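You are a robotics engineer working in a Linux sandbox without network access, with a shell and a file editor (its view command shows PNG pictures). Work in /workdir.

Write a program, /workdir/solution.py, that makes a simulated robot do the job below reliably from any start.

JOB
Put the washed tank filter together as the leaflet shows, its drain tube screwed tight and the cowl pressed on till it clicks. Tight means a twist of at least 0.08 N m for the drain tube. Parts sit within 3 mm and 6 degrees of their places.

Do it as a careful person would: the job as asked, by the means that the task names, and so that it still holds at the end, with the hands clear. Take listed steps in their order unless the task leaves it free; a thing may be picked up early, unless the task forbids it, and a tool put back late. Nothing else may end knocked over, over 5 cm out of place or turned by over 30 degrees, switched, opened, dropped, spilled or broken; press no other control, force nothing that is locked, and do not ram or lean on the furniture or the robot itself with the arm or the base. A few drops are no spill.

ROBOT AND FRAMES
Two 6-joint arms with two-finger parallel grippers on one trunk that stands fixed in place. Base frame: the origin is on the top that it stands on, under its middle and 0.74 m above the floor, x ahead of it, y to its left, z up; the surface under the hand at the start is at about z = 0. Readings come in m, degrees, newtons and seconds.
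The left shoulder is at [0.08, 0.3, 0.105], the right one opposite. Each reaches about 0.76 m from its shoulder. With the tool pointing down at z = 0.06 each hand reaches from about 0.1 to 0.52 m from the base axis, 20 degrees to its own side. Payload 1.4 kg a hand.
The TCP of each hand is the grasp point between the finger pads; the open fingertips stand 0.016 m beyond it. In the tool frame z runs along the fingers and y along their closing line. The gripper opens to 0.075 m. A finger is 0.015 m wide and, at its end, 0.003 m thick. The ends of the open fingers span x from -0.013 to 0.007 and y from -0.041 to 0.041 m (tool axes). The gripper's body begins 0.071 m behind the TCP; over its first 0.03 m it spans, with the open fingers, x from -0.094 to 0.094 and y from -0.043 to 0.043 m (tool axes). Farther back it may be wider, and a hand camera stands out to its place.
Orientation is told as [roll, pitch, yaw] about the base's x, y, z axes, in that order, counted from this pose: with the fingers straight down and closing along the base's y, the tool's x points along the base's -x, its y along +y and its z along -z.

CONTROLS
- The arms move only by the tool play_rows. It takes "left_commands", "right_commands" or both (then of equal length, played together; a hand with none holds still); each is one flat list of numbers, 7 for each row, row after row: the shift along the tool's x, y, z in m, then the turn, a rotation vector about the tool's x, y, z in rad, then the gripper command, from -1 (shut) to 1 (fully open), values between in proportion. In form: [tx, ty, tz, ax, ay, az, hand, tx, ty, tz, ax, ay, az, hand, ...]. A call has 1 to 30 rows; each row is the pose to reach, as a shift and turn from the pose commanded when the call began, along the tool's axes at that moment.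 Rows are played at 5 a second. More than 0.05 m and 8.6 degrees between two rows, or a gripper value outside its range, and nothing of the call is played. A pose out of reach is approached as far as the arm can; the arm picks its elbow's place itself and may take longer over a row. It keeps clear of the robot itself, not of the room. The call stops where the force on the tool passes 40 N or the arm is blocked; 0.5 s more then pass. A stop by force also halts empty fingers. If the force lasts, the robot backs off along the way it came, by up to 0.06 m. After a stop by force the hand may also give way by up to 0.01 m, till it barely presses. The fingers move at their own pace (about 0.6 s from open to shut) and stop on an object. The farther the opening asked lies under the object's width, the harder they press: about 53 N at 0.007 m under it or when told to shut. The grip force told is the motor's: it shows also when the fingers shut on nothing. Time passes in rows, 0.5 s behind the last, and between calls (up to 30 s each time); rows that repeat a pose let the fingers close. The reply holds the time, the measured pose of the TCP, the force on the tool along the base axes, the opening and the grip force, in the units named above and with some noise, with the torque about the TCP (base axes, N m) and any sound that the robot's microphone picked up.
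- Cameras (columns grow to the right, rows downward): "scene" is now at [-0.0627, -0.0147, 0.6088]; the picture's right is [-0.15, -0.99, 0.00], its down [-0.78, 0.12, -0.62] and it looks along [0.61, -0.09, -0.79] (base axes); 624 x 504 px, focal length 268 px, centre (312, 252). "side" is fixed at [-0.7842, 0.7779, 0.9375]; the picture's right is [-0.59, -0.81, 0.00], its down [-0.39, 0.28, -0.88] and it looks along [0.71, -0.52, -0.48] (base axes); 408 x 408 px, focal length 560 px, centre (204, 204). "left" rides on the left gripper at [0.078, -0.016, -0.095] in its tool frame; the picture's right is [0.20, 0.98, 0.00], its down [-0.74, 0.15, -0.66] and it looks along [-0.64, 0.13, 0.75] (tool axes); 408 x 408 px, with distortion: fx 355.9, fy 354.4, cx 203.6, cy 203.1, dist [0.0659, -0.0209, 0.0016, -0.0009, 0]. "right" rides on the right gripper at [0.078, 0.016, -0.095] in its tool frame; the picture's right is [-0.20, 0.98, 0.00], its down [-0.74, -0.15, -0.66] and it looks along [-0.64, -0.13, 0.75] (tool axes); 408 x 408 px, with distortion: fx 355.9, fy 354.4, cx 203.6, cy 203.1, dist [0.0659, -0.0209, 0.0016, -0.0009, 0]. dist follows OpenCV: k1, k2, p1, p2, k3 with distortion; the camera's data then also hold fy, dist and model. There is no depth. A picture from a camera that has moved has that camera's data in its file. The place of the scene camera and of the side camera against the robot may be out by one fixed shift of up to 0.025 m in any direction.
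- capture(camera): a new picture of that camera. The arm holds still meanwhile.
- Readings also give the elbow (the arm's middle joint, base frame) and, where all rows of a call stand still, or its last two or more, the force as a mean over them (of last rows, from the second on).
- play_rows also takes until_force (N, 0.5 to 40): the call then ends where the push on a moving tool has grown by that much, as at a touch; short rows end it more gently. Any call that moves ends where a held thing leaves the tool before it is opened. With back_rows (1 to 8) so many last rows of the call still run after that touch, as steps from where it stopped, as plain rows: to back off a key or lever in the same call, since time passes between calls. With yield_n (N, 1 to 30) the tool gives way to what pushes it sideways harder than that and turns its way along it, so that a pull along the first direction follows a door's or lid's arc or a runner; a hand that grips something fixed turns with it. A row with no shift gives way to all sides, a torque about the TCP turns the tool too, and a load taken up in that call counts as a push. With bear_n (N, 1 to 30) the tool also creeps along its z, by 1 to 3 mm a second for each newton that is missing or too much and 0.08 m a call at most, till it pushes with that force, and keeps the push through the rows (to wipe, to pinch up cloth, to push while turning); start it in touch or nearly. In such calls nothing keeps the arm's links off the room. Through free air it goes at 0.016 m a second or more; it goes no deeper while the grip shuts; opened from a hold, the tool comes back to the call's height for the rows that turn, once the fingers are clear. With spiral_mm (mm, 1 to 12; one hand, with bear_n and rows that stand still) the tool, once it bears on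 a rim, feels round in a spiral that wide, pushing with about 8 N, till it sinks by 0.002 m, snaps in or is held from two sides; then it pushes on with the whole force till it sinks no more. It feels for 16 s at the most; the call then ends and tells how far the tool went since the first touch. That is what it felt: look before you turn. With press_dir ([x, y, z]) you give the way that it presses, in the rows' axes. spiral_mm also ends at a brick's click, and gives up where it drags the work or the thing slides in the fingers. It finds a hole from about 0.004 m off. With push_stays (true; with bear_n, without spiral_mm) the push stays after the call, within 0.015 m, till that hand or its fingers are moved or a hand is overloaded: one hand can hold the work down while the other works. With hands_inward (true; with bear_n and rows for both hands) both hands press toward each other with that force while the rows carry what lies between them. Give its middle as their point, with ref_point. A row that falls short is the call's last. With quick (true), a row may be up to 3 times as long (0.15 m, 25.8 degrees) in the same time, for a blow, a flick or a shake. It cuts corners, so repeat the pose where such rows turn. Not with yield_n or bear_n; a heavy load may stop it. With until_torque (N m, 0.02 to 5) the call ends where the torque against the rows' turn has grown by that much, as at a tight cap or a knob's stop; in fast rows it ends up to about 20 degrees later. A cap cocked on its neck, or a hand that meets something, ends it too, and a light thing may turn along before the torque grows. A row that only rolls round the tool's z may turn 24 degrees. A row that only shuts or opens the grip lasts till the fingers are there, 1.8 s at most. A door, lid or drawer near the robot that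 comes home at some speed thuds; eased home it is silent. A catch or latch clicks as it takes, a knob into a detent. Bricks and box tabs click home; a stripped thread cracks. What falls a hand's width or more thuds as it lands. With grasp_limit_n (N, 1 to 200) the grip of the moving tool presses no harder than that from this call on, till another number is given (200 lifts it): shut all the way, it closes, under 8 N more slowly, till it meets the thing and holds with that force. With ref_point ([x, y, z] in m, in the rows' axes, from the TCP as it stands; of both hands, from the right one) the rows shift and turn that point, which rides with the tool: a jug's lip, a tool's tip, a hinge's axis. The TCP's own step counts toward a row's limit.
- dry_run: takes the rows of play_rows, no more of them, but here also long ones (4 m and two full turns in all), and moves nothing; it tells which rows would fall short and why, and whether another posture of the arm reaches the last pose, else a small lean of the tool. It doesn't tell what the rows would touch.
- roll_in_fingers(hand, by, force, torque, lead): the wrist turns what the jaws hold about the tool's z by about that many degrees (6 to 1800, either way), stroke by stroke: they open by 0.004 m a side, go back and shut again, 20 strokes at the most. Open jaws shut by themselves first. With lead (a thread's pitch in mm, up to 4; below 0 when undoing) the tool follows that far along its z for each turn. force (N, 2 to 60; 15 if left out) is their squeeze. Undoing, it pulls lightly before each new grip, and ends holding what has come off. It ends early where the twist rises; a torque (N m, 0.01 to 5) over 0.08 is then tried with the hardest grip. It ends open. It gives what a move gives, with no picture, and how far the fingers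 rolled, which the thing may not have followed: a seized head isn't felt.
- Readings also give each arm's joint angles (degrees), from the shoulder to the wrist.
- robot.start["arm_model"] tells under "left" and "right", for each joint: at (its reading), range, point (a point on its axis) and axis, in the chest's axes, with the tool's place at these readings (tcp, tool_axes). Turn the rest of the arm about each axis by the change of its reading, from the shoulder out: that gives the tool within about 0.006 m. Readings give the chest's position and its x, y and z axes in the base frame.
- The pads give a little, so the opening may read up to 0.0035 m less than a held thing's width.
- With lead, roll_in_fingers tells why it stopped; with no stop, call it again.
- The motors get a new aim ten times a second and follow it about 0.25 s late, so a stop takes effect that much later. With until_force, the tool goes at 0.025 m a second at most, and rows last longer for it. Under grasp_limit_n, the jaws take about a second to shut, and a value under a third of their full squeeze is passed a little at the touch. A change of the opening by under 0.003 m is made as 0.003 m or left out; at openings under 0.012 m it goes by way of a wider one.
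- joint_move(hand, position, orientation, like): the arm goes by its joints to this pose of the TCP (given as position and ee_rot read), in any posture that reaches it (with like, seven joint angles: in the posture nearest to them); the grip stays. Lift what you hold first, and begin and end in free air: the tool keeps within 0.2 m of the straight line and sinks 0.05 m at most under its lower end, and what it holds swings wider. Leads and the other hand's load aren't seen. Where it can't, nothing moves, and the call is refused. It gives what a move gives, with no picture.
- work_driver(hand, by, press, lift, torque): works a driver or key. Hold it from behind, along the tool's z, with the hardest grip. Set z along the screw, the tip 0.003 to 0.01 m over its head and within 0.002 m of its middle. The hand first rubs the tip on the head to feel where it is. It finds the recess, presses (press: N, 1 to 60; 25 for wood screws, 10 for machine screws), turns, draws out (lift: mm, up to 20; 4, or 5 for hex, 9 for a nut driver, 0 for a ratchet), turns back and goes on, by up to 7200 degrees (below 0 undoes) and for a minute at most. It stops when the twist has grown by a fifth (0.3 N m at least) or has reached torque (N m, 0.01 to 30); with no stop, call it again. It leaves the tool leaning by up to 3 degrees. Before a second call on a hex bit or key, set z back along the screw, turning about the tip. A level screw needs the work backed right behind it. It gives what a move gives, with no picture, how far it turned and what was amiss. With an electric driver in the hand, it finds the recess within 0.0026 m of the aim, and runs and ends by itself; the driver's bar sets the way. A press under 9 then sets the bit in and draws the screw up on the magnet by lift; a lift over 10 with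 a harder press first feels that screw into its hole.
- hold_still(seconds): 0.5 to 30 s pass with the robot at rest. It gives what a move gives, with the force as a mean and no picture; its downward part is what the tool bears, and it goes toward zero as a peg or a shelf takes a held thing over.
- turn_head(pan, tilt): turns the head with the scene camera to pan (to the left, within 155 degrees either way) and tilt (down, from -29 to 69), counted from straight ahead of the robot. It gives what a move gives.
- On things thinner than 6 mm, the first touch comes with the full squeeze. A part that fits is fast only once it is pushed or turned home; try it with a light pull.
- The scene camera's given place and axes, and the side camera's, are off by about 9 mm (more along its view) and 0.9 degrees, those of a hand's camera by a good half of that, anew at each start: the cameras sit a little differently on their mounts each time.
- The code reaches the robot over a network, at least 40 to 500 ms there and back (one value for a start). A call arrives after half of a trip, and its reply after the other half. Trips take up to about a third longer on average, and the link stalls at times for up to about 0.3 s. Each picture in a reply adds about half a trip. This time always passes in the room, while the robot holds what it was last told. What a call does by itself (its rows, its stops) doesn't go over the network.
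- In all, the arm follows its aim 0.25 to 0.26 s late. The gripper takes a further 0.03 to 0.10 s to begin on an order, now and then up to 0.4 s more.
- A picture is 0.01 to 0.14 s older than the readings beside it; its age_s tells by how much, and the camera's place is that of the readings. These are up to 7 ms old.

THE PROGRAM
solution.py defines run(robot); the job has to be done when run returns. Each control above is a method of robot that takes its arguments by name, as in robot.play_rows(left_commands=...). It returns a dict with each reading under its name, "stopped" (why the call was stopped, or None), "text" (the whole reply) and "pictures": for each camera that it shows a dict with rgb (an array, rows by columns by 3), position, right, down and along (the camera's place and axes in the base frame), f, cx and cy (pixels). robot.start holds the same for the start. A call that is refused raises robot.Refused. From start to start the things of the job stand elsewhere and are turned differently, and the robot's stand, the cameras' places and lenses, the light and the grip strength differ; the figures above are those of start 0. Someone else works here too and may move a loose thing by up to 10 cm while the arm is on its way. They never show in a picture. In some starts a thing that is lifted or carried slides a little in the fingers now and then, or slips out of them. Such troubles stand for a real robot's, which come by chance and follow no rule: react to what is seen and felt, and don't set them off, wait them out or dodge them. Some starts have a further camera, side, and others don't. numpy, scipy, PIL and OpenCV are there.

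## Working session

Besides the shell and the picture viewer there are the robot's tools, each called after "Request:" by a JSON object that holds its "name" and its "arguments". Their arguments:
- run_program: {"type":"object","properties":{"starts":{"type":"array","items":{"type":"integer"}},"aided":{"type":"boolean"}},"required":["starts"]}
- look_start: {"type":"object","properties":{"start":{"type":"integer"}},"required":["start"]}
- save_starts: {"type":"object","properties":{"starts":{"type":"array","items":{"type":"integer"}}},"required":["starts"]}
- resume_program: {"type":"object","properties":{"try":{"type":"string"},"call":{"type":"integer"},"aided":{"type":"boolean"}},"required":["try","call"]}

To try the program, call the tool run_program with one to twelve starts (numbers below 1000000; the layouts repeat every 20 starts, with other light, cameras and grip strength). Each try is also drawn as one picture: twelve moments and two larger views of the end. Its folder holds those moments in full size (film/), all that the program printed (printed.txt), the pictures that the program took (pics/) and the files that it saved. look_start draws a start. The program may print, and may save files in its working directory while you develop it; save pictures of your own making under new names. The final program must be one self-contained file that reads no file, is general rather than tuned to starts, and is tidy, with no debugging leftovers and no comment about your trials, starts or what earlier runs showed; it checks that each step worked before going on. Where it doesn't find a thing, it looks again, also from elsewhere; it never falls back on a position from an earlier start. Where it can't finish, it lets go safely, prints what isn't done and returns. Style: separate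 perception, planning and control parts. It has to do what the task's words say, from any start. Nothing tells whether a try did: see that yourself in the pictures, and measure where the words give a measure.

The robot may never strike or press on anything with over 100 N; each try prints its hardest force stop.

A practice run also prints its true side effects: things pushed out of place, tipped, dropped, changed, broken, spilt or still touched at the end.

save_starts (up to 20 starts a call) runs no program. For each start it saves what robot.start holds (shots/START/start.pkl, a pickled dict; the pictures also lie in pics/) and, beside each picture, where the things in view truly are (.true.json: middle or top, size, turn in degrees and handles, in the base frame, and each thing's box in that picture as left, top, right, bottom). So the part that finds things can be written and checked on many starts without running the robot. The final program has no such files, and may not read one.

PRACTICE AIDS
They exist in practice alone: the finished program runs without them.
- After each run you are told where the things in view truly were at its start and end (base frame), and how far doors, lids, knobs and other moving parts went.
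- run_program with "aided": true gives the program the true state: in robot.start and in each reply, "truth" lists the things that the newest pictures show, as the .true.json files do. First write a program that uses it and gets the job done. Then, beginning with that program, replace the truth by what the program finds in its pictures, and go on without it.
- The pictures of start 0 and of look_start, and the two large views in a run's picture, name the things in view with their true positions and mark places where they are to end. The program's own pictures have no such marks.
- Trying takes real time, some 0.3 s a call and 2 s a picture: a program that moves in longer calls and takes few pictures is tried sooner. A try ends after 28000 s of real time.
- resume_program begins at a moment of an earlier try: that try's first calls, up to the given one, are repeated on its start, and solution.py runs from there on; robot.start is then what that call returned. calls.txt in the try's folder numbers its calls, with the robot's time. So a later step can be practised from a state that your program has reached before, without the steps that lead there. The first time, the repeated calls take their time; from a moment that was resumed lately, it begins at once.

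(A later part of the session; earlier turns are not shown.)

```bash
cd /workdir && cat src/3_perception.py | sed -n 1,420p
```

```text
# ======================================================================================
# Perception: fitting a model to a picture
# ======================================================================================

def ramp(values, low, high):
    return np.clip((values - low) / (high - low), 0, 1)


def sample(image, pixels):
    """Interpolated image values at an array of pixels with two leading axes; zero outside."""
    return cv2.remap(image, np.ascontiguousarray(pixels, np.float32), None, cv2.INTER_LINEAR)


class Picture:
    """One camera picture with its lens, its colour classes and the directions of its edges."""

    def __init__(self, camera, data):
        self.camera = camera
        axes = Rotation.from_matrix(np.column_stack([data["right"], data["down"], data["along"]]))
        self.told = pose(data["position"], axes.as_matrix())
        self.focal = np.array([data["f"], data.get("fy", data["f"])])
        self.centre = np.array([data["cx"], data["cy"]])
        self.lens = list(data.get("dist", [0] * 5))
        self.rgb = cv2.GaussianBlur(self._balanced(np.asarray(data["rgb"], np.float32)), (0, 0), 0.6)
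        self.size = np.array(self.rgb.shape[1::-1])
        self.tints = self._tints()
        self.grain = self._grain()
        self.robot_parts = []

    @staticmethod
    def _balanced(rgb):
        """The picture scaled so that the pale table and paper come out neutral, at 1."""
        pixels = rgb[::4, ::4].reshape(-1, 3)
        pale = pixels[pixels.min(1) >= np.percentile(pixels.min(1), 85)]
        white = np.median(pale, 0)
        return rgb / np.clip(white, max(0.75 * white.max(), 110), None)

    def _tints(self):
        red, green, blue = np.moveaxis(self.rgb, -1, 0)
        light = self.rgb.max(-1)
        scale = light + 0.08
        chroma = light - self.rgb.min(-1)
        cool = (blue - red) / scale
        dusky = ramp(cool, -0.18, 0.02) * ramp(light, 0.9, 0.7)
        return {RED: ramp((red - green) / (light + 0.02), 0.25, 0.45) * ramp((green - blue) / scale, 0.25, 0.15),
                YELLOW: ramp((np.minimum(red, green) - blue) / scale, 0.18, 0.36),
                BLUE: ramp(cool, 0.3, 0.55),
                BLACK: ramp(light, 0.5, 0.3) * ramp(chroma, 0.22, 0.12),
                GREY: ramp(chroma / scale, 0.55, 0.35) * np.maximum(dusky, ramp(cool, 0.03, 0.08)),
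                STEEL: ramp(cool, -0.4, -0.2)}

    def _grain(self):
        """Per pixel the cosine and sine of twice the edge's normal, shrunk where the edge is weak."""
        shade = np.sqrt(self.rgb + 0.02)
        dx, dy = (cv2.Scharr(shade, cv2.CV_32F, *order) / 32 for order in ((1, 0), (0, 1)))
        xx, yy, xy = (dx * dx).sum(-1), (dy * dy).sum(-1), (dx * dy).sum(-1)
        return np.dstack([xx - yy, 2 * xy]) / (xx + yy + 0.012 ** 2)[..., None]

    def changes_since(self, earlier):
        """A mask of where the picture differs from an earlier one of the same view."""
        contrast = cv2.GaussianBlur(np.abs(self.rgb - earlier.rgb).max(-1), (0, 0), 1.5)
        return self.free() * cv2.dilate((contrast > 0.08).astype(np.float32), np.ones((3, 3)))

    def project(self, points):
        """Pixels of points in the camera's frame; those behind it land far outside."""
        depth = np.maximum(points[..., 2], 1 * MM)
        x, y = points[..., 0] / depth, points[..., 1] / depth
        k1, k2, p1, p2, k3 = self.lens
        square = np.minimum(x * x + y * y, 1.5)
        gain = 1 + square * (k1 + square * (k2 + square * k3))
        bent = [x * gain + p2 * square + np.clip(2 * x * (p1 * y + p2 * x), -0.1, 0.1),
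                y * gain + p1 * square + np.clip(2 * y * (p1 * y + p2 * x), -0.1, 0.1)]
        return np.stack(bent, -1) * self.focal + self.centre

    def draw(self, outline, frames):
        """Pixels of an outline at one or many poses, and its outward normals there."""
        pixels = self.project(apply(frames, outline.points))
        along = unit(self.project(apply(frames, outline.points + 0.1 * MM * outline.along)) - pixels)
        normals = along[..., ::-1] * [1, -1]
        outward = self.project(apply(frames, outline.points + 0.1 * MM * outline.outward)) - pixels
        return pixels, np.where((normals * outward).sum(-1, keepdims=True) < 0, -normals, normals)

    def cover(self, image, points, grow):
        """Blanks the convex hull of points (camera frame) in an image, grown by some pixels."""
        points = points[points[:, 2] > 10 * MM]
        if len(points) > 2:
            hull = cv2.convexHull(np.clip(self.project(points), -5000, 5000).round().astype(np.int32))
            cv2.fillConvexPoly(image, hull, 0)
            cv2.polylines(image, [hull], True, 0, 2 * grow)

    def free(self, depth=np.inf):
        """A mask that leaves out those of the robot's parts that begin nearer than a depth."""
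        mask = np.ones(self.rgb.shape[:2], np.float32)
        for points, grow in self.robot_parts:
            if points[:, 2].min() < depth:
                self.cover(mask, points, grow)
        return mask

    def tint_at(self, outline, pixels, blur=0):
        """For pixels of shape (many, points, 2): how much each has the colour of its outline point."""
        values = np.zeros(pixels.shape[:2], np.float32)
        for tint in set(outline.tint) - {PLAIN}:
            image = cv2.GaussianBlur(self.tints[tint], (0, 0), blur) if blur else self.tints[tint]
            values[:, outline.tint == tint] = sample(image, pixels[:, outline.tint == tint])
        return values

    def agreement(self, pixels, normals, blur=0):
        """How well the picture's edges run across the normals, from -1 to 1."""
        grain = sample(cv2.GaussianBlur(self.grain, (0, 0), blur) if blur else self.grain, pixels)
        x, y = normals[..., 0], normals[..., 1]
        return grain[..., 0] * (x * x - y * y) + grain[..., 1] * 2 * x * y

    def rate(self, outline, frames, blur, free):
        """A rough score for many poses of an outline, forgiving of errors of about blur pixels."""
        pixels, normals = self.draw(outline, frames)
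        probe = normals * (1 + blur)
        inside, outside = (self.tint_at(outline, pixels + side * probe, blur / 2) for side in (-1, 1))
        colour = outline.rim * (inside - 0.7 * outside)
        return (((1 + blur / 2) * self.agreement(pixels, normals, blur) + colour) * sample(free, pixels)).mean(1)

    def edges(self, outline, pixels, normals, reach):
        """The likeliest edge within reach of each pixel: its offset along the normal, and a weight."""
        offsets = np.arange(-reach - 1, reach + 1.1, 0.5)
        line = pixels + offsets[:, None, None] * normals
        beside = normals[:, ::-1] * [1.2, -1.2]
        colours = sum(sample(self.rgb, line + side * beside) for side in (-1, 0, 1)) / 3
        strength = np.linalg.norm(colours[2:] - colours[:-2], axis=-1)
        tints = np.pad(self.tint_at(outline, line), ((2, 2), (0, 0)), "edge")
        fall = np.clip(tints[:-6] - tints[6:], 0, 1) * outline.rim
        before, middle, after = strength[:-2], strength[1:-1], strength[2:]
        offsets = offsets[2:-2, None]
        merit = ((middle >= before) & (middle > after) & (middle > 0.02)) * np.sqrt(middle) * (0.3 + fall[1:-1])
        merit = merit * np.exp(-0.5 * (offsets / (0.6 * reach)) ** 2)
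        best = merit.argmax(0), np.arange(len(pixels))
        exact = offsets + 0.25 * (before - after) / np.minimum(before - 2 * middle + after, -1e-9)
        weight = (merit[best] > 0) * np.minimum(middle[best] / 0.08, 1)
        trust = np.where(fall[1:-1][best] > 0.3, 1, min(1, 3 / reach) ** 2)
        return np.where(weight > 0, exact[best], 0), weight * trust


Sighting = namedtuple("Sighting", "frame root pull quality count surprise")


class Matcher:
    """Fits one thing to one picture; all frames are in the camera's frame, others may hide the thing."""

    FEWEST_POINTS = 14
    DRAWS = np.r_[np.zeros((1, 6)), np.random.default_rng(0).standard_normal((2000, 6)) * 1.4]

    def __init__(self, picture, thing, others, free):
        self.picture, self.thing, self.others, self.free = picture, thing, others, free
        self.pixels_apart = 4 if picture.camera in HANDS else 2

    def outline(self, frame, others=()):
        eye = inverse(frame)[:3, 3]
        outline = self.thing.outline(eye, self.pixels_apart * np.linalg.norm(eye) / self.picture.focal[0])
        for other, place in others:
            inside = inverse(place)
            points = apply(inside @ frame, outline.points + 0.1 * MM * outline.outward)
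            outline = outline.take(~other.hides(inside[:3, 3], points))
        return outline

    def in_view(self, outline, frame):
        pixels = self.picture.project(apply(frame, outline.points))
        framed = ((pixels > 4) & (pixels < self.picture.size - 5)).all(1)
        return outline.take(framed & (sample(self.free, pixels[None])[0] > 0.99) if framed.any() else framed)

    def slopes(self, outline, frame, normals):
        """How far each outline point moves along its normal (pixels) as the frame is nudged."""
        points = apply(frame, outline.points)
        moved = self.picture.project(points + 1e-6 * np.eye(3)[:, None]) - self.picture.project(points)
        push = (moved * normals).sum(-1).T / 1e-6
        return np.c_[push, np.cross(points - frame[:3, 3], push)]

    def refine(self, frame, expected, cov, reach):
        """Pulls the outline onto the nearest edges. The seventh unknown is how much silhouettes bloom."""
        prior = np.pad(np.linalg.inv(cov), (0, 1))
        prior[6, 6] = 0.3 ** -2
        reaches = [r for r in (24, 16, 10, 7, 4.5) if r <= reach] + [3, 2.5, 2, 2]
        for count, reach in enumerate(reaches):
            if count % 3 == 0:
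                outline = self.in_view(self.outline(frame, self.others), frame)
                if len(outline.points) < self.FEWEST_POINTS:
                    return None
            pixels, normals = self.picture.draw(outline, frame)
            offsets, weights = self.picture.edges(outline, pixels, normals, reach)
            slopes = np.c_[self.slopes(outline, frame, normals), outline.rim]
            weights = weights / (reach / 4) ** 2 / max(2, len(offsets) / 60)
            drawn_back = prior @ np.r_[difference(expected, frame), 0]
            step = np.zeros(7)
            for width in (reach / 2, reach / 3, reach / 4):
                weighted = slopes.T * weights / (1 + ((offsets - slopes @ step) / width) ** 2) ** 2
                step = np.linalg.solve(weighted @ slopes + prior, weighted @ offsets + drawn_back)
            fitted, frame = frame, nudged(frame, step[:6])
        root, pull = self._evidence(weighted @ slopes + np.diag([0] * 6 + [prior[6, 6]]), weighted @ offsets)
        change = difference(frame, expected)
        return Sighting(frame, root, pull - root @ difference(frame, fitted), self.quality(outline, frame),
                        len(offsets), change @ prior[:6, :6] @ change)

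    @staticmethod
    def _evidence(information, gradient):
        """The fit as six unit-noise equations root @ change = pull, none surer than the models are true."""
        share = information[:6, 6] / information[6, 6]
        gradient = gradient[:6] - share * gradient[6]
        information = information[:6, :6] - np.outer(share, information[6, :6])
        floor = np.r_[0.12 * MM, 0.12 * MM, 0.3 * MM, np.full(3, 0.15 * DEG)]
        values, vectors = np.linalg.eigh(information * np.outer(floor, floor))
        values = np.maximum(values, 1e-9)
        root = (vectors * np.sqrt(values / (1 + values))).T / floor
        return root, vectors.T @ (gradient * floor) / np.sqrt(values * (1 + values))

    def quality(self, outline, frame):
        """Near 1 where the picture has an edge right on all the outline and the right colour inside it.

        Edges that fall on one line count once, and those of one direction can't make up for those across it.
        """
        pixels, normals = self.picture.draw(outline, frame[None])
        offsets, weights = self.picture.edges(outline, pixels[0], normals[0], 2)
        hits = np.maximum(self.picture.agreement(pixels, normals)[0], 0) * (weights > 0) / (1 + offsets ** 4)
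        tinted = outline.rim & (outline.tint != PLAIN)
        wrong = 1 - self.picture.tint_at(outline, pixels - 2 * normals)[0, tinted]
        crowding = np.exp(-(((pixels - pixels[0, :, None]) / self.pixels_apart) ** 2).sum(-1)).sum(1)
        directions = normals[0, :, :, None] * normals[0, :, None] + 0.25 * np.eye(2)
        shares = (0.5 + outline.rim) / crowding
        found, wanted = (np.linalg.det(np.tensordot(each, directions, 1)) for each in (shares * hits, shares))
        return np.sqrt(abs(found) / wanted) * ramp(wrong.sum() / (outline.rim.sum() + 10), 0.9, 0.4)

    def quality_at(self, frame):
        outline = self.in_view(self.outline(frame, self.others), frame)
        return self.quality(outline, frame) if len(outline.points) >= self.FEWEST_POINTS else 0

    def track(self, expected, cov):
        """The best fit near an expected pose, or None where too little of the thing is in view."""
        cov = cov + spread(0.1, 0.05)
        outline = self.outline(expected, self.others)
        shown = self.in_view(outline, expected)
        if len(shown.points) < self.FEWEST_POINTS:
            return None
        slopes = self.slopes(shown, expected, self.picture.draw(shown, expected)[1])
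        doubt = np.sqrt(((slopes @ cov) * slopes).sum(1).mean())
        if len(shown.points) < min(10 * doubt, 50):
            return None
        starts, reach = [expected], 3
        if doubt > 1:
            blur = np.clip(doubt / 6, 1, 4)
            draws = self.DRAWS[:int(100 * min(doubt, 20))]
            frames = nudged(expected, draws @ np.linalg.cholesky(cov).T)
            scores = self.picture.rate(outline.thinned(150), frames, blur, self.free)
            starts = self.leaders(frames, scores * (1 - 0.004 * (draws ** 2).sum(1)), 3)
            reach = min(2 * doubt, 5 * blur)
        best = self._best(self.refine(start, expected, cov, reach) for start in starts)
        if best is None or isinstance(self.thing, Part):
            return best
        return self._best([best, *(self.refine(start, expected, cov, 4.5) for start in self._respun(best.frame, cov))])

    @staticmethod
    def _respun(frame, cov):
        """The frame turned about its axis as far as is in doubt: rings fit at any turn, a plate's edges are faint."""
        angles = np.arange(2 * DEG, 2.5 * np.sqrt(frame[:3, 2] @ cov[3:, 3:] @ frame[:3, 2]), 3 * DEG)
        return frame @ spun(np.r_[angles, -angles])

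    def _best(self, sightings):
        return max(filter(None, sightings), key=self.merit, default=None)

    def search(self, frames, spacing, within):
        """The likeliest few of many poses that lie about spacing apart, by the edges within a mask."""
        pixels = self.picture.project(frames[:, :3, 3])
        frames = frames[((pixels > -20) & (pixels < self.picture.size + 20)).all(1)]
        if not len(frames):
            return []
        eyes = -np.einsum("nji,nj->ni", frames[:, :3, :3], frames[:, :3, 3])
        if isinstance(self.thing, Part):
            spin = about(2, np.arctan2(eyes[:, 1], eyes[:, 0]))
            frames, eyes = frames @ pose(rotation=spin), np.einsum("nji,nj->ni", spin, eyes)
        blur, free = max(1, spacing / 2 * self.picture.focal[0] / np.median(frames[:, 2, 3])), self.free * within
        aspects, scores = np.round(unit(eyes) * 4) @ [1, 10, 100], np.zeros(len(frames))
        for aspect in np.unique(aspects):
            alike = np.flatnonzero(aspects == aspect)
            outline = self.outline(frames[alike[len(alike) // 2]])
            for most, share in ((16, 0.1), (90, 1)):
                for batch in np.array_split(alike, len(alike) // 5000 + 1):
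                    scores[batch] = self.picture.rate(outline.thinned(most), frames[batch], blur, free)
                alike = alike[np.argsort(-scores[alike])]
                scores[alike[int(share * len(alike)) + 1:]] = -1
                alike = alike[:int(share * len(alike)) + 1]
        return self.leaders(frames, scores, 10, max(4, 3 * blur))

    def leaders(self, frames, scores, count, separation=4):
        """The best scoring poses that lie some pixels apart in the picture."""
        frames, chosen = frames[np.argsort(-scores)[:100 * count]], []
        marks = self.picture.project(apply(frames, [[0, 0, 0], [0, 0, 0.04]]))
        while len(frames) and len(chosen) < count:
            chosen.append(frames[0])
            apart = np.abs(marks - marks[0]).max((1, 2)) > separation
            frames, marks = frames[apart], marks[apart]
        return chosen

    def shows_enough(self, sighting, stance):
        """Whether a fit rests on so much of the outline that it isn't just some edge, as a flank easily is."""
        share = 0.5 if stance in ("lying", "leaning") else 0.38
        return sighting.count > share * len(self.outline(sighting.frame, self.others).points)

    @staticmethod
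    def merit(sighting):
        return sighting.quality * sighting.count ** 0.25 * (1 - 0.004 * sighting.surprise)


# ======================================================================================
# Perception: one estimate of the arms' errors, the cameras' mounts and the things' places
# ======================================================================================

class Filter:
    """An iterated Kalman filter over named blocks. A frame_of maps rows of states to frames."""

    def __init__(self):
        self.mean, self.cov, self.blocks = np.zeros(0), np.zeros((0, 0)), {}

    def put(self, name, mean, cov):
        if name not in self.blocks:
            self.blocks[name] = slice(len(self.mean), len(self.mean) + len(mean))
            self.mean, self.cov = np.pad(self.mean, (0, len(mean))), np.pad(self.cov, (0, len(mean)))
        block = self.blocks[name]
        self.cov[block, :] = self.cov[:, block] = 0
        self.mean[block], self.cov[block, block] = mean, cov

    def get(self, name, states=None):
        return (self.mean if states is None else states)[..., self.blocks[name]]

    def loosen(self, name, cov):
        self.cov[self.blocks[name], self.blocks[name]] += cov

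    def rewrite(self, name, mean, slope):
        """Replaces a block by a function of the state with this value and slope."""
        change = np.eye(len(self.mean))
        change[self.blocks[name]] = slope
        self.mean[self.blocks[name]], self.cov = mean, change @ self.cov @ change.T

    def fade(self, name, keep, sigma):
        block = self.blocks[name]
        self.rewrite(name, keep * self.mean[block], keep[:, None] * np.eye(len(self.mean))[block])
        self.loosen(name, np.diag((1 - keep ** 2) * sigma ** 2))

    def linearise(self, frame_of, mean=None):
        size = len(self.mean)
        frames = frame_of((self.mean if mean is None else mean) + 1e-6 * np.eye(size + 1, size, -1))
        return frames[0], difference(frames[1:], frames[0]).T / 1e-6

    def predict(self, frame_of):
        frame, slope = self.linearise(frame_of)
        return frame, slope @ self.cov @ slope.T

    def absorb(self, frame_of, sighting):
        mean = self.mean
        for _ in range(3):
            frame, slope = self.linearise(frame_of, mean)
            slope = sighting.root @ slope
            gain = np.linalg.solve(slope @ self.cov @ slope.T + np.eye(6), slope @ self.cov).T
            miss = sighting.pull - sighting.root @ difference(frame, sighting.frame)
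            mean = self.mean + gain @ (miss + slope @ (mean - self.mean))
        rest = np.eye(len(mean)) - gain @ slope
        self.mean, self.cov = mean, rest @ self.cov @ rest.T + gain @ gain.T


def read_pose(reply, hand):
    rotation = Rotation.from_euler("xyz", reply[hand + "_ee_rot"], degrees=True).as_matrix()
    return pose(reply[hand + "_position"], rotation @ FINGERS_DOWN)


class World:
    """Where the hands, the cameras and the things truly are, as far as readings and pictures tell.

    Each known thing has a carrier that it moves with: a hand, the sump, or None for the table.
    """

    PLAY = np.array([0.12, 0.1, 0.12, 0.15, 0.15, 0.15]) * DEG
    SAG = np.array([2.7, 3, 4]) * DEG

    def __init__(self, start):
        self.filter = Filter()
        self.arms = {hand: Kinematics(start, hand) for hand in HANDS}
        self.joints = {hand: self.arms[hand].solve(read_pose(start, hand))[0] for hand in HANDS}
        self.gaps, self.carriers, self.anchors, self.last_seen = {}, {}, {}, {}
        self.filter.put("scene", np.zeros(6), spread(18, 1.0))
        for hand in HANDS:
            self.filter.put((hand, "offset"), np.zeros(6), np.eye(6) * (2.2 * DEG) ** 2)
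            self.filter.put((hand, "sag"), self.SAG, np.eye(3) * (3 * DEG) ** 2)
            self.filter.put((hand, "play"), np.zeros(6), np.diag(self.PLAY ** 2))
            self.filter.put((hand, "mount"), np.zeros(6), spread([3, 3, 7], 0.4, CAMERA_MOUNTS[hand][:3, :3]))
        self.read(start)

    def read(self, reply):
        """Takes in the readings; what was known of a joint's play fades as it moves."""
        for hand in HANDS:
            joints = self.arms[hand].solve(read_pose(reply, hand))[0]
            moved = joints - self.joints[hand]
            self.filter.fade((hand, "play"), np.exp(-np.abs(moved) / (4 * DEG)), self.PLAY)
            self.filter.loosen((hand, "offset"), np.eye(6) * np.linalg.norm(moved) * (0.1 * DEG) ** 2)
            self.joints[hand], self.gaps[hand] = joints, reply[hand + "_finger_gap"]

    def joint_error(self, hand, joints, states=None):
        """True minus read joint angles: fixed offsets, play, and sag for each metre that the hand overhangs a joint."""
        bones = self.arms[hand].skeleton(joints)
        levers = (bones[3, :2] - bones[:3, :2]) @ [np.cos(joints[0]), np.sin(joints[0])] - [0.25, 0.2, 0.02]
        error = self.filter.get((hand, "offset"), states) + self.filter.get((hand, "play"), states)
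        error[..., 1:4] += self.filter.get((hand, "sag"), states) * levers
        return error

    def true_joints(self, hand, states=None):
        return self.joints[hand] + self.joint_error(hand, self.joints[hand], states)

    def solve(self, hand, frames):
        """True joint angles for tool poses, and how far (rad) their readings stay from the arm's limits."""
        joints, margin = self.arms[hand].solve(frames)
        readings = joints - self.filter.get((hand, "offset"))
        return joints, np.where(margin > -1, self.arms[hand].margin(readings), -1.0)

    def tool(self, hand, states=None):
        return self.arms[hand].forward(self.true_joints(hand, states))
```

```bash
cd /workdir && cat src/4_planning.py
```

```text
# ======================================================================================
# Planning (all poses and joint angles are true ones, not readings)
# ======================================================================================

def block_skin(blocks, spacing):
    """Points on the faces of blocks."""
    points = []
    for corners in blocks.reshape(-1, 2, 2, 2, 3):
        counts = [int(np.linalg.norm(np.diff(corners, axis=k), axis=-1).max() / spacing) + 2 for k in range(3)]
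        shares = [np.linspace([1, 0], [0, 1], count) for count in counts]
        inner = np.zeros(counts, bool)
        inner[1:-1, 1:-1, 1:-1] = True
        points.append(np.einsum("ia,jb,kc,abcx->ijkx", *shares, corners)[~inner])
    return np.concatenate(points)


class Room:
    """How far one arm, with its fingers at some gap, stays from everything else.

    A part that is being handled is no obstacle; with carrying, it rides in the fingers. The arm is meant to come
    near the things named in near ("table" included), so the distances to them count several times. A tube that
    hasn't been found may be standing in its holder. The other arm is parked unless its posture is given.
    """

    PLENTY = 60 * MM
    TRAVEL_CLEARANCE = 20 * MM

    def __init__(self, world, hand, gap, handled=None, carrying=False, near=(), other_posture=None):
        self.world, self.hand, self.arm, self.near = world, hand, world.arms[hand], near
        fingers, body = gripper_blocks(hand, gap)
        self.points = np.concatenate([block_skin(fingers, 14 * MM), block_skin(body, 22 * MM)])
        self.extremes = np.concatenate([body.reshape(-1, 3), self.points[::11]])
        if carrying:
            self.points = np.concatenate([self.points, apply(world.local(handled), PARTS[handled].skin)])
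        self.things = {name: world.frame(name) for name in world.carriers if name != handled}
        if world.knows("board") and not world.knows("tube"):
            self.things["tube"] = world.frame("board") @ pose(HOLDER.at + UP * BOARD.top)
        other = other_hand(hand)
        if other_posture is None:
            other_posture = world.solve(other, parking_pose(world, other))[0]
        middles, radii = arm_balls(world.arms[other], other_posture)
        blocks = np.concatenate(gripper_blocks(other, world.gaps[other]))
        blocks = apply(world.arms[other].forward(other_posture), blocks)
        post = np.concatenate([np.linspace(*ends, 4, endpoint=False) for ends in zip(HEAD_POST, HEAD_POST[1:])])
        post_radii = np.r_[0.06, np.full(len(post) - 1, 0.035)]
        self.balls = np.concatenate([middles, blocks.mean(1), post])
        self.radii = np.r_[radii, np.linalg.norm(np.ptp(blocks, axis=1), axis=1) / 2, post_radii]
        work = {handled, *SLABS} & {*world.carried(None)}
        self.back, self.side = np.max([[0.25, 0.42], *map(self._far_corner, work)], 0)

    def _far_corner(self, name):
        """The leaflet stands behind the work and other work lies beside it, so the room is taken to end there."""
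        frame = self.world.frame(name)
        if name in PARTS:
            return np.abs(apply(frame, PARTS[name].skin)[:, :2]).max(0) + [10 * MM, 50 * MM]
        return np.abs(frame[:2, 3]) + 0.12

    def _weight(self, name):
        return 4 if name in self.near else 1

    def clearance(self, joints):
        """The least distance at each posture."""
        flat = joints.reshape(-1, 6)
        batches = np.array_split(flat, len(flat) // 300 + 1)
        return np.concatenate([self._distances(batch).min(1) for batch in batches]).reshape(joints.shape[:-1])

    def _distances(self, joints):
        """For rows of joint angles, the distance to each obstacle."""
        own, own_radii = arm_balls(self.arm, joints)
        points = np.concatenate([apply(self.arm.forward(joints), self.points), own[:, 4:]], 1)
        radii = np.r_[np.zeros(len(self.points)), own_radii[4:]]
        x, y, z = np.moveaxis(points, -1, 0)
        behind = 0.94 * (self.back + 0.35 * z - x) + 30 * MM
        beside = np.maximum(self.side - np.abs(y), z - 0.1)
        distances = [(np.minimum(behind, beside) - radii).min(1), (z - radii).min(1) * self._weight("table")]
        for name, frame in self.things.items():
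            reach = (0.15 if name in ("board", "tube") else 0.1) + self.PLENTY
            close = (x - frame[0, 3]) ** 2 + (y - frame[1, 3]) ** 2 + (z - frame[2, 3]) ** 2 < (reach + radii) ** 2
            local, free = apply(inverse(frame), points[close]), np.full(x.shape, self.PLENTY)
            for shape in THINGS[name].shapes:
                weight = max(self._weight(name), self._weight("table") if isinstance(shape, Slab) else 1)
                free[close] = np.minimum(free[close], (shape.distance(local) - radii[close.nonzero()[1]]) * weight)
            distances.append(free.min(1))
        coarse = np.r_[0:len(self.points):7, len(self.points):points.shape[1]]
        robot = np.linalg.norm(points[:, coarse, None] - self.balls, axis=-1) - self.radii - radii[coarse, None]
        return np.minimum(np.column_stack([*distances, robot.min((1, 2)), self.own_clearance(joints)]), self.PLENTY)

    def own_clearance(self, joints):
        """How far the gripper stays from its own shoulder and upper arm at rows of joint angles."""
        middles, radii = arm_balls(self.arm, joints)
        points = apply(self.arm.forward(joints), self.extremes)
        return (np.linalg.norm(points[:, :, None] - middles[:, None, :6], axis=-1) - radii[:6]).min((1, 2)) + 5 * MM

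    def route(self, start, goal):
        """Postures to pass through, on straight lines between joint angles, ending with the goal.

        Near a cramped end the way may be as cramped, but it never cuts into what that end is clear of.
        """
        rng = np.random.default_rng(0)
        ends = self._distances(np.array([start, goal]))
        ends = np.minimum(ends, np.maximum(ends.min(1, keepdims=True), 5 * MM))
        options = [[goal]]
        for count, scatter in ((1, 0.15), (1, 0.3), (2, 0.2), (2, 0.4)):
            for _ in range(60):
                shares = np.sort(rng.random(count))[:, None]
                vias = start + shares * (goal - start) + rng.normal([0, -0.6, -0.3, 0, 0, 0], 1, (count, 6)) * scatter
                if self.arm.margin(vias).min() > 7 * DEG:
                    options.append([*vias, goal])
        paths = [self._sampled([start, *option]) for option in options]
        spots = [self.arm.forward(path)[:, :3, 3] for path in paths]
        runs = [np.r_[0, np.cumsum(np.linalg.norm(np.diff(spot, axis=0), axis=1))] for spot in spots]
        order = np.argsort([run[-1] + 0.002 * len(run) + 0.03 * len(option) for run, option in zip(runs, options)])
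        for wanted in (self.TRAVEL_CLEARANCE, self.TRAVEL_CLEARANCE / 2):
            for i in order:
                growth = 0.1 * runs[i][:, None]
                need = np.minimum(wanted, np.minimum(ends[0] + growth, ends[1] + growth[-1] - growth) - MM)
                if all((self._distances(paths[i][k::3]) >= need[k::3]).all() for k in (1, 0, 2) if k < len(need)):
                    return options[i]
        raise StepFailed("there is no clear way for the arm")

    @staticmethod
    def _sampled(postures):
        legs = [np.linspace(a, b, int(np.abs(b - a).max() / (2 * DEG)) + 2) for a, b in zip(postures, postures[1:])]
        return np.concatenate(legs)

    def appraise(self, frames, least=1.5 * MM, enough=14 * MM, push=0):
        """For rows of tool poses (options, stations): a cost for each option, infinite if it can't be done.

        At the first station the arm should be able to bear down with the push.
        """
        joints, margin = self.world.solve(self.hand, frames)
        margin, cost = margin.min(-1), np.full(len(frames), np.inf)
        fit = (margin > 4 * DEG) & (np.abs(np.diff(joints, axis=1)).max((1, 2), initial=0) < 60 * DEG)
        if fit.any():
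            free = self.clearance(joints[fit]).min(-1)
            wrist = (joints[fit, 0, 4] / (45 * DEG)) ** 2 + (joints[fit, 0, 5] / (90 * DEG)) ** 2
            cramped = 8 * ramp(free, enough, 0) ** 2 + 2 * ramp(margin[fit], 14 * DEG, 4 * DEG) ** 2
            if push:
                aims = self.arm.loaded(joints[fit, 0], push)
                cramped += np.maximum(0, -self.own_clearance(aims) / (2 * MM))
                cramped += np.maximum(0, 4 - self.arm.margin(aims) / DEG)
            cost[fit] = np.where(free > least, wrist + cramped, np.inf)
        return cost


# Where the fingertips take a part (mm over its foot), its width there, the grip (N), the tool's angles to the part's
# axis with the best first (below 0 with the tool rolled half round), and how far (mm) beside the axis the hold is.
Hold = namedtuple("Hold", "height width force tilts aside", defaults=[0])
ACROSS = (60, 70, 50, 80, 90, 100, 110, -90, -70, -110)
FROM_THE_FOOT = (135, 145, 125, 160, 175, -160, -140)
HOLDS = {
    "upright": {
        "seal": [Hold(4.5, 13, 14, (15, 5, 25, 35, 45), side) for side in (22.3, -22.3)],
        "mesh": [Hold(32, 58, 20, (12, 2, 22, 32, 45, 60)), Hold(48, 58, 20, (12, 22, 32, 45, 60))],
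        "basket": [Hold(43.5, 58, 20, (12, 2, 22, 32, 45, 55))],
        "tube": [Hold(101, 30, 35, (22, 12, 32, 45, 60))],
        "cowl": [Hold(6, 34, 35, (15, 5, 25, 35, 45))],
    },
    "lying": {
        "seal": [Hold(5, 58, 10, ACROSS)],
        "mesh": [Hold(45, 58, 20, ACROSS), Hold(25, 58, 20, ACROSS)],
        "basket": [Hold(46, 58, 20, ACROSS), Hold(25, 49, 20, ACROSS)],
        "tube": [Hold(110, 30, 35, ACROSS), *(Hold(height, 20, 35, (90, 75, 105, -90)) for height in (78, 55, 30))],
        "cowl": [Hold(10, 34, 35, ACROSS)],
    },
    "inverted": {
        "basket": [Hold(25, 49, 20, FROM_THE_FOOT)],
        "tube": [Hold(30, 20, 35, FROM_THE_FOOT)],
        "cowl": [Hold(10, 34, 35, FROM_THE_FOOT)],
    },
}
# The pushes (N) that are tried in turn until a part is down on its seat; the parts are in the leaflet's order.
PUSHES = {"seal": (3,), "mesh": (6, 10), "basket": (6, 10), "tube": (4, 8), "cowl": (20, 30, 38)}
# These two are measured from the foot of the sump; on the seal, the force is a push.
KNURL = Hold(124, 30, 15, (12, 22, 32))
SEAL_TOP = Hold(20, 40, 35, (0, 6, 12))

Grasp = namedtuple("Grasp", "cost hand tool width force")
NO_GRASP = Grasp(np.inf, None, None, 0, 0)
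# Where a part is let go, the openings that its foot enters on the way down, from the top, and the cost of going on.
Seat = namedtuple("Seat", "frame mouths onward", defaults=[0])

SPIN_STEP = 8 * DEG
SPINS = spun(np.arange(45) * SPIN_STEP)
APPROACH = 55 * MM
LIFT = 35 * MM
HOVER = 22 * MM


def backed(frames, distance):
    return frames @ pose([0, 0, -distance])


def opening_for(width):
    return min(FULL_GAP, width + 17 * MM)


def holding_pose(hold, tilt, beyond=0.0):
    """The tool in the part's frame, with the fingertips some way beyond the part's axis."""
    at_fingertips = pose([0, hold.aside * MM, hold.height * MM], about(1, -tilt * DEG) @ FINGERS_DOWN)
    return backed(at_fingertips, FINGERTIP - beyond)


def reach_cost(world, hand, frame):
    return 4 * np.linalg.norm(world.arms[hand].base[:2] - frame[:2, 3])


def level(world, name, height):
    """The upright frame on a thing's axis, some mm over its foot."""
    return pose(apply(world.frame(name), UP * height * MM))


def seat_of(world, name):
    rest, *mouths = {"seal": [("sump", 26.5), ("sump", 28)],
                     "mesh": [("sump", 20.5), ("sump", 28)],
                     "basket": [("mesh", 29), ("mesh", 70)],
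                     "tube": [("sump", 20.5), ("basket", 51), ("basket", 3), ("sump", 28)],
                     "cowl": [("tube", 127), ("tube", 138)]}[name]
    return Seat(level(world, *rest), [level(world, *mouth) for mouth in mouths])


def plan_offers(world, name):
    """The shifts from an opening's middle at which a held part is offered to it in turn.

    A foot that lands on a rim skids away from the soft arm's shoulder, the long tube's most easily. Offered on the near
    side, it skids into the opening.
    """
    inward = unit((world.arms[world.holder(name)].base - world.frame("sump")[:3, 3]) * [1, 1, 0])
    offers = [(1.3 if name == "tube" else 0, 0), (1.3, 0), (2.6, 0), (1.3, 1.4), (1.3, -1.4), (-1, 0)]
    return np.array(offers) * MM @ [inward, np.cross(UP, inward)]


def placing_costs(world, hand, name, in_hand, opening, seat):
    """For each spin of the part about its axis: the cost of lowering it onto a seat and leaving it there."""
    depth = seat.mouths[0][2, 3] - seat.frame[2, 3] if seat.mouths else 0
    tools = seat.frame @ SPINS @ inverse(in_hand)
    way_down = [raised(tools, height) for height in (2 * MM, depth / 2 + MM, depth + HOVER)]
    stations = np.stack([*way_down, backed(tools, APPROACH)], 1)
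    room = Room(world, hand, opening, name, near=world.stack() if seat.mouths else ["table"])
    return room.appraise(stations, enough=20 * MM, push=PUSHES[name][-1] if seat.mouths else 0)


def plan_grasp(world, name, frame, seats, failed=()):
    """The best hand and hold to pick a part at a frame and bring it to one of the seats, and that seat.

    Grasps like those that failed before cost more.
    """
    stance, options = stance_of(frame), [(NO_GRASP, None)]
    for hand in HANDS if seats else ():
        for rank, hold in enumerate(HOLDS[stance].get(name, ())):
            opening = opening_for(hold.width * MM)
            room = Room(world, hand, opening, name, near=["table", *(world.stack() if world.carriers[name] else [])])
            for place, tilt in enumerate(hold.tilts):
                tool = holding_pose(hold, tilt, 0 if stance == "upright" else 7 * MM)
                at = frame @ SPINS @ tool
                stations = np.stack([at, backed(at, APPROACH / 2), backed(at, APPROACH), raised(at, LIFT)], 1)
                picking = room.appraise(stations)
                for other, tried in failed:
                    picking += 3 * (other == hand) * (np.linalg.norm(difference(at, tried)[:, 3:], axis=1) < 25 * DEG)
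                for seat in seats if np.isfinite(picking.min()) else ():
                    cost = picking.min() + placing_costs(world, hand, name, inverse(tool), opening, seat).min()
                    cost += 0.35 * place + 1.5 * rank + reach_cost(world, hand, seat.frame) + seat.onward
                    grasp = Grasp(cost, hand, SPINS[picking.argmin()] @ tool, hold.width * MM, hold.force)
                    options.append((grasp, seat))
    return min(options, key=lambda option: option[0].cost)


def other_end_is_better(world, name, failed):
    """Whether a part is easier to bring to its seat with its other end for its foot."""
    frame, home = world.frame(name), seat_of(world, name)
    as_it_is, swapped = ((plan_grasp(world, name, each, [home], failed)[0].cost, lean_of(each))
                         for each in (frame, frame @ PARTS[name].other_end))
    return swapped < as_it_is


def free_spots(world, name, count):
    """Level spots with room around them for a part, the nearest to it and to the middle of the table first."""
    radius = max(PARTS[name].height / 2, PARTS[name].radius) + 10 * MM
    spots = table_grid(world, TABLE_MIDDLE, 0.3, 20 * MM)
    spots = spots[(spots[:, 0] > 0.1 + radius) & (spots[:, 0] < world.frame("board")[0, 3] + 0.08)]
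    rims = world.support(spots[:, None] + radius * SPINS[::3, :3, 0])
    spots = (spots + np.outer(rims[:, 0], UP))[np.ptp(rims, axis=1) == 0]
    room = np.min([shape.distance(apply(inverse(world.frame(other)), spots + 15 * MM * UP)) - radius
                   for other in world.carriers if other != name
                   for shape in THINGS[other].shapes if not isinstance(shape, Slab)], 0)
    cost = np.linalg.norm(spots - world.frame(name)[:3, 3], axis=1) + np.linalg.norm(spots - [0.28, -0.03, 0], axis=1)
    cost, chosen = cost + 0.5 * ramp(room, 70 * MM, 0) ** 2 + 10 * (room < 10 * MM), []
    for _ in range(count):
        chosen.append(spots[cost.argmin()])
        cost = cost + 5 * (np.linalg.norm(spots - chosen[-1], axis=1) < radius + 30 * MM)
    return chosen


def resting_seats(name, spot):
    """The ways to leave a part on a spot; the tube doesn't stand safely and the seal doesn't stay on its edge."""
    upright = [] if name == "tube" else [pose(spot)]
    lying = [] if name == "seal" else pose(spot, about(2, np.arange(8) * 45 * DEG)) @ resting_bodies(name, "lying")
    return [Seat(frame, []) for frame in (*upright, *lying)]


def plan_next_move(world, name, failed):
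    """A grasp and a seat for a part: its own seat, or else a rest from which that is easier to get to.

    An upturned part may have to be moved into the open as it is, and be let go a little over the table to get it on
    its side.
    """
    frame, home = world.frame(name), seat_of(world, name)
    move = plan_grasp(world, name, frame, [home], failed)
    for rank, spot in enumerate(free_spots(world, name, 8)):
        if move[0].cost < (np.inf if stance_of(frame) == "upright" else 12 + 2 * rank):
            break
        rests = [rest._replace(onward=min(plan_grasp(world, name, rest.frame, [home])[0].cost, 40) + 2)
                 for rest in resting_seats(name, spot)]
        if stance_of(frame) == "inverted":
            rests += [Seat(raised(rest.frame, 15 * MM), [], rest.onward + 5) for rest in rests]
            rests += [Seat(pose(spot) @ resting_bodies(name, "inverted")[0], [], 80)]
        move = min(move, plan_grasp(world, name, frame, rests, failed), key=lambda option: option[0].cost)
    if not np.isfinite(move[0].cost):
        raise StepFailed(f"no hand can take the {name} where it is and bring it to its place")
    return move


def plan_rest(world, name, opening):
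    """A tool pose for letting a held part go out of the way, on the table or else as little over it as can be."""
    for height in np.arange(0, 50, 12) * MM:
        seats = [seat for spot in free_spots(world, name, 8) for seat in resting_seats(name, spot + height * UP)]
        costs = np.array([placing_costs(world, world.holder(name), name, world.local(name), opening, seat)
                          + 3 * (stance_of(seat.frame) == "lying") for seat in seats])
        if np.isfinite(costs.min()):
            seat, spin = np.unravel_index(costs.argmin(), costs.shape)
            return seats[seat].frame @ SPINS[spin] @ inverse(world.local(name))
    raise StepFailed(f"there is no place to put the {name} down")


def plan_tamping(world, across):
    """A hand, and its pose over the sump's middle with both fingertips on the seal, across an earlier pose if given."""
    options = []
    for hand in HANDS:
        room = Room(world, hand, SEAL_TOP.width * MM, "seal", near=["sump"])
        for place, tilt in enumerate(SEAL_TOP.tilts):
            tools = SPINS @ holding_pose(SEAL_TOP, tilt)
            at = level(world, "sump", 0) @ tools
            cost = room.appraise(np.stack([raised(at, 14 * MM), raised(at, APPROACH)], 1), push=1.3 * SEAL_TOP.force)
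            cost += place + reach_cost(world, hand, at[0])
            cost += 0 if across is None else 3 * (tools[:, :3, 1] @ across[:3, 1]) ** 2
            options.append((cost.min(), hand, tools[cost.argmin()]))
    cost, hand, tool = min(options, key=lambda option: option[0])
    if not np.isfinite(cost):
        raise StepFailed("no hand can press on the seal")
    return hand, tool


def plan_strokes(world):
    """A hand for screwing the tube in, its pose over the sump halfway through a stroke, and the stroke's angle."""
    options, axis = [], level(world, "sump", 0)
    for hand in HANDS:
        room = Room(world, hand, opening_for(KNURL.width * MM), "tube", near=world.stack())
        for place, tilt in enumerate(KNURL.tilts):
            tools = SPINS @ holding_pose(KNURL, tilt, 4 * MM)
            costs = room.appraise(np.stack([axis @ tools, raised(axis @ tools, -3 * MM)], 1))
            approach = room.appraise(backed(axis @ tools, APPROACH)[:, None])
            for half in (7, 5, 3):
                cost = np.mean([approach, *(np.roll(costs, step) for step in range(-half, half + 1))], 0)
                cost += 0.35 * place + 10 / half + reach_cost(world, hand, axis)
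                options.append((cost.min(), hand, tools[cost.argmin()], 2 * half * SPIN_STEP))
    cost, *strokes = min(options, key=lambda option: option[0])
    if not np.isfinite(cost):
        raise StepFailed("no hand can turn the tube")
    return strokes


def plan_view(world, hand, spot, distance, bearing=0.0, other_postures=(None,)):
    """A tool pose from which the hand's camera has a spot above its fingers, seen from about this bearing, or None."""
    arm, mount = world.arms[hand], CAMERA_MOUNTS[hand]
    ahead = np.arctan2(*(spot - arm.base)[1::-1])
    choices = np.meshgrid(np.arange(-90, 91, 15) * DEG, np.arange(-20, 41, 10) * DEG, [0.8, 1, 1.2, 1.5])
    swings, tilts, ranges = (choice.ravel() for choice in choices)
    rotations = about(2, ahead + swings) @ about(1, -tilts) @ FINGERS_DOWN
    sight = apply(mount, np.outer(ranges * distance, unit(np.array([0, -0.22, 1]))))
    tools = pose(spot - np.einsum("nij,nj->ni", rotations, sight), rotations)
    rooms = [Room(world, hand, world.gaps[hand], other_posture=posture) for posture in other_postures]
    cost = sum(room.appraise(tools[:, None], least=15 * MM, enough=Room.PLENTY) for room in rooms)
    cost += 3 * (swings - bearing) ** 2 + 4 * (tilts + 0.1) ** 2 + 8 * (ranges - 1) ** 2
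    return tools[cost.argmin()] if np.isfinite(cost.min()) else None


def parking_pose(world, hand):
    """Drawn back on the arm's own side, clear of the work and of the scene camera's view."""
    base = world.arms[hand].base
    heading = about(2, np.sign(base[1]) * 12 * DEG)
    return pose(base * [1, 1, 0] + heading @ [0.2, 0, 0.19], heading @ about(1, -25 * DEG) @ FINGERS_DOWN)
```

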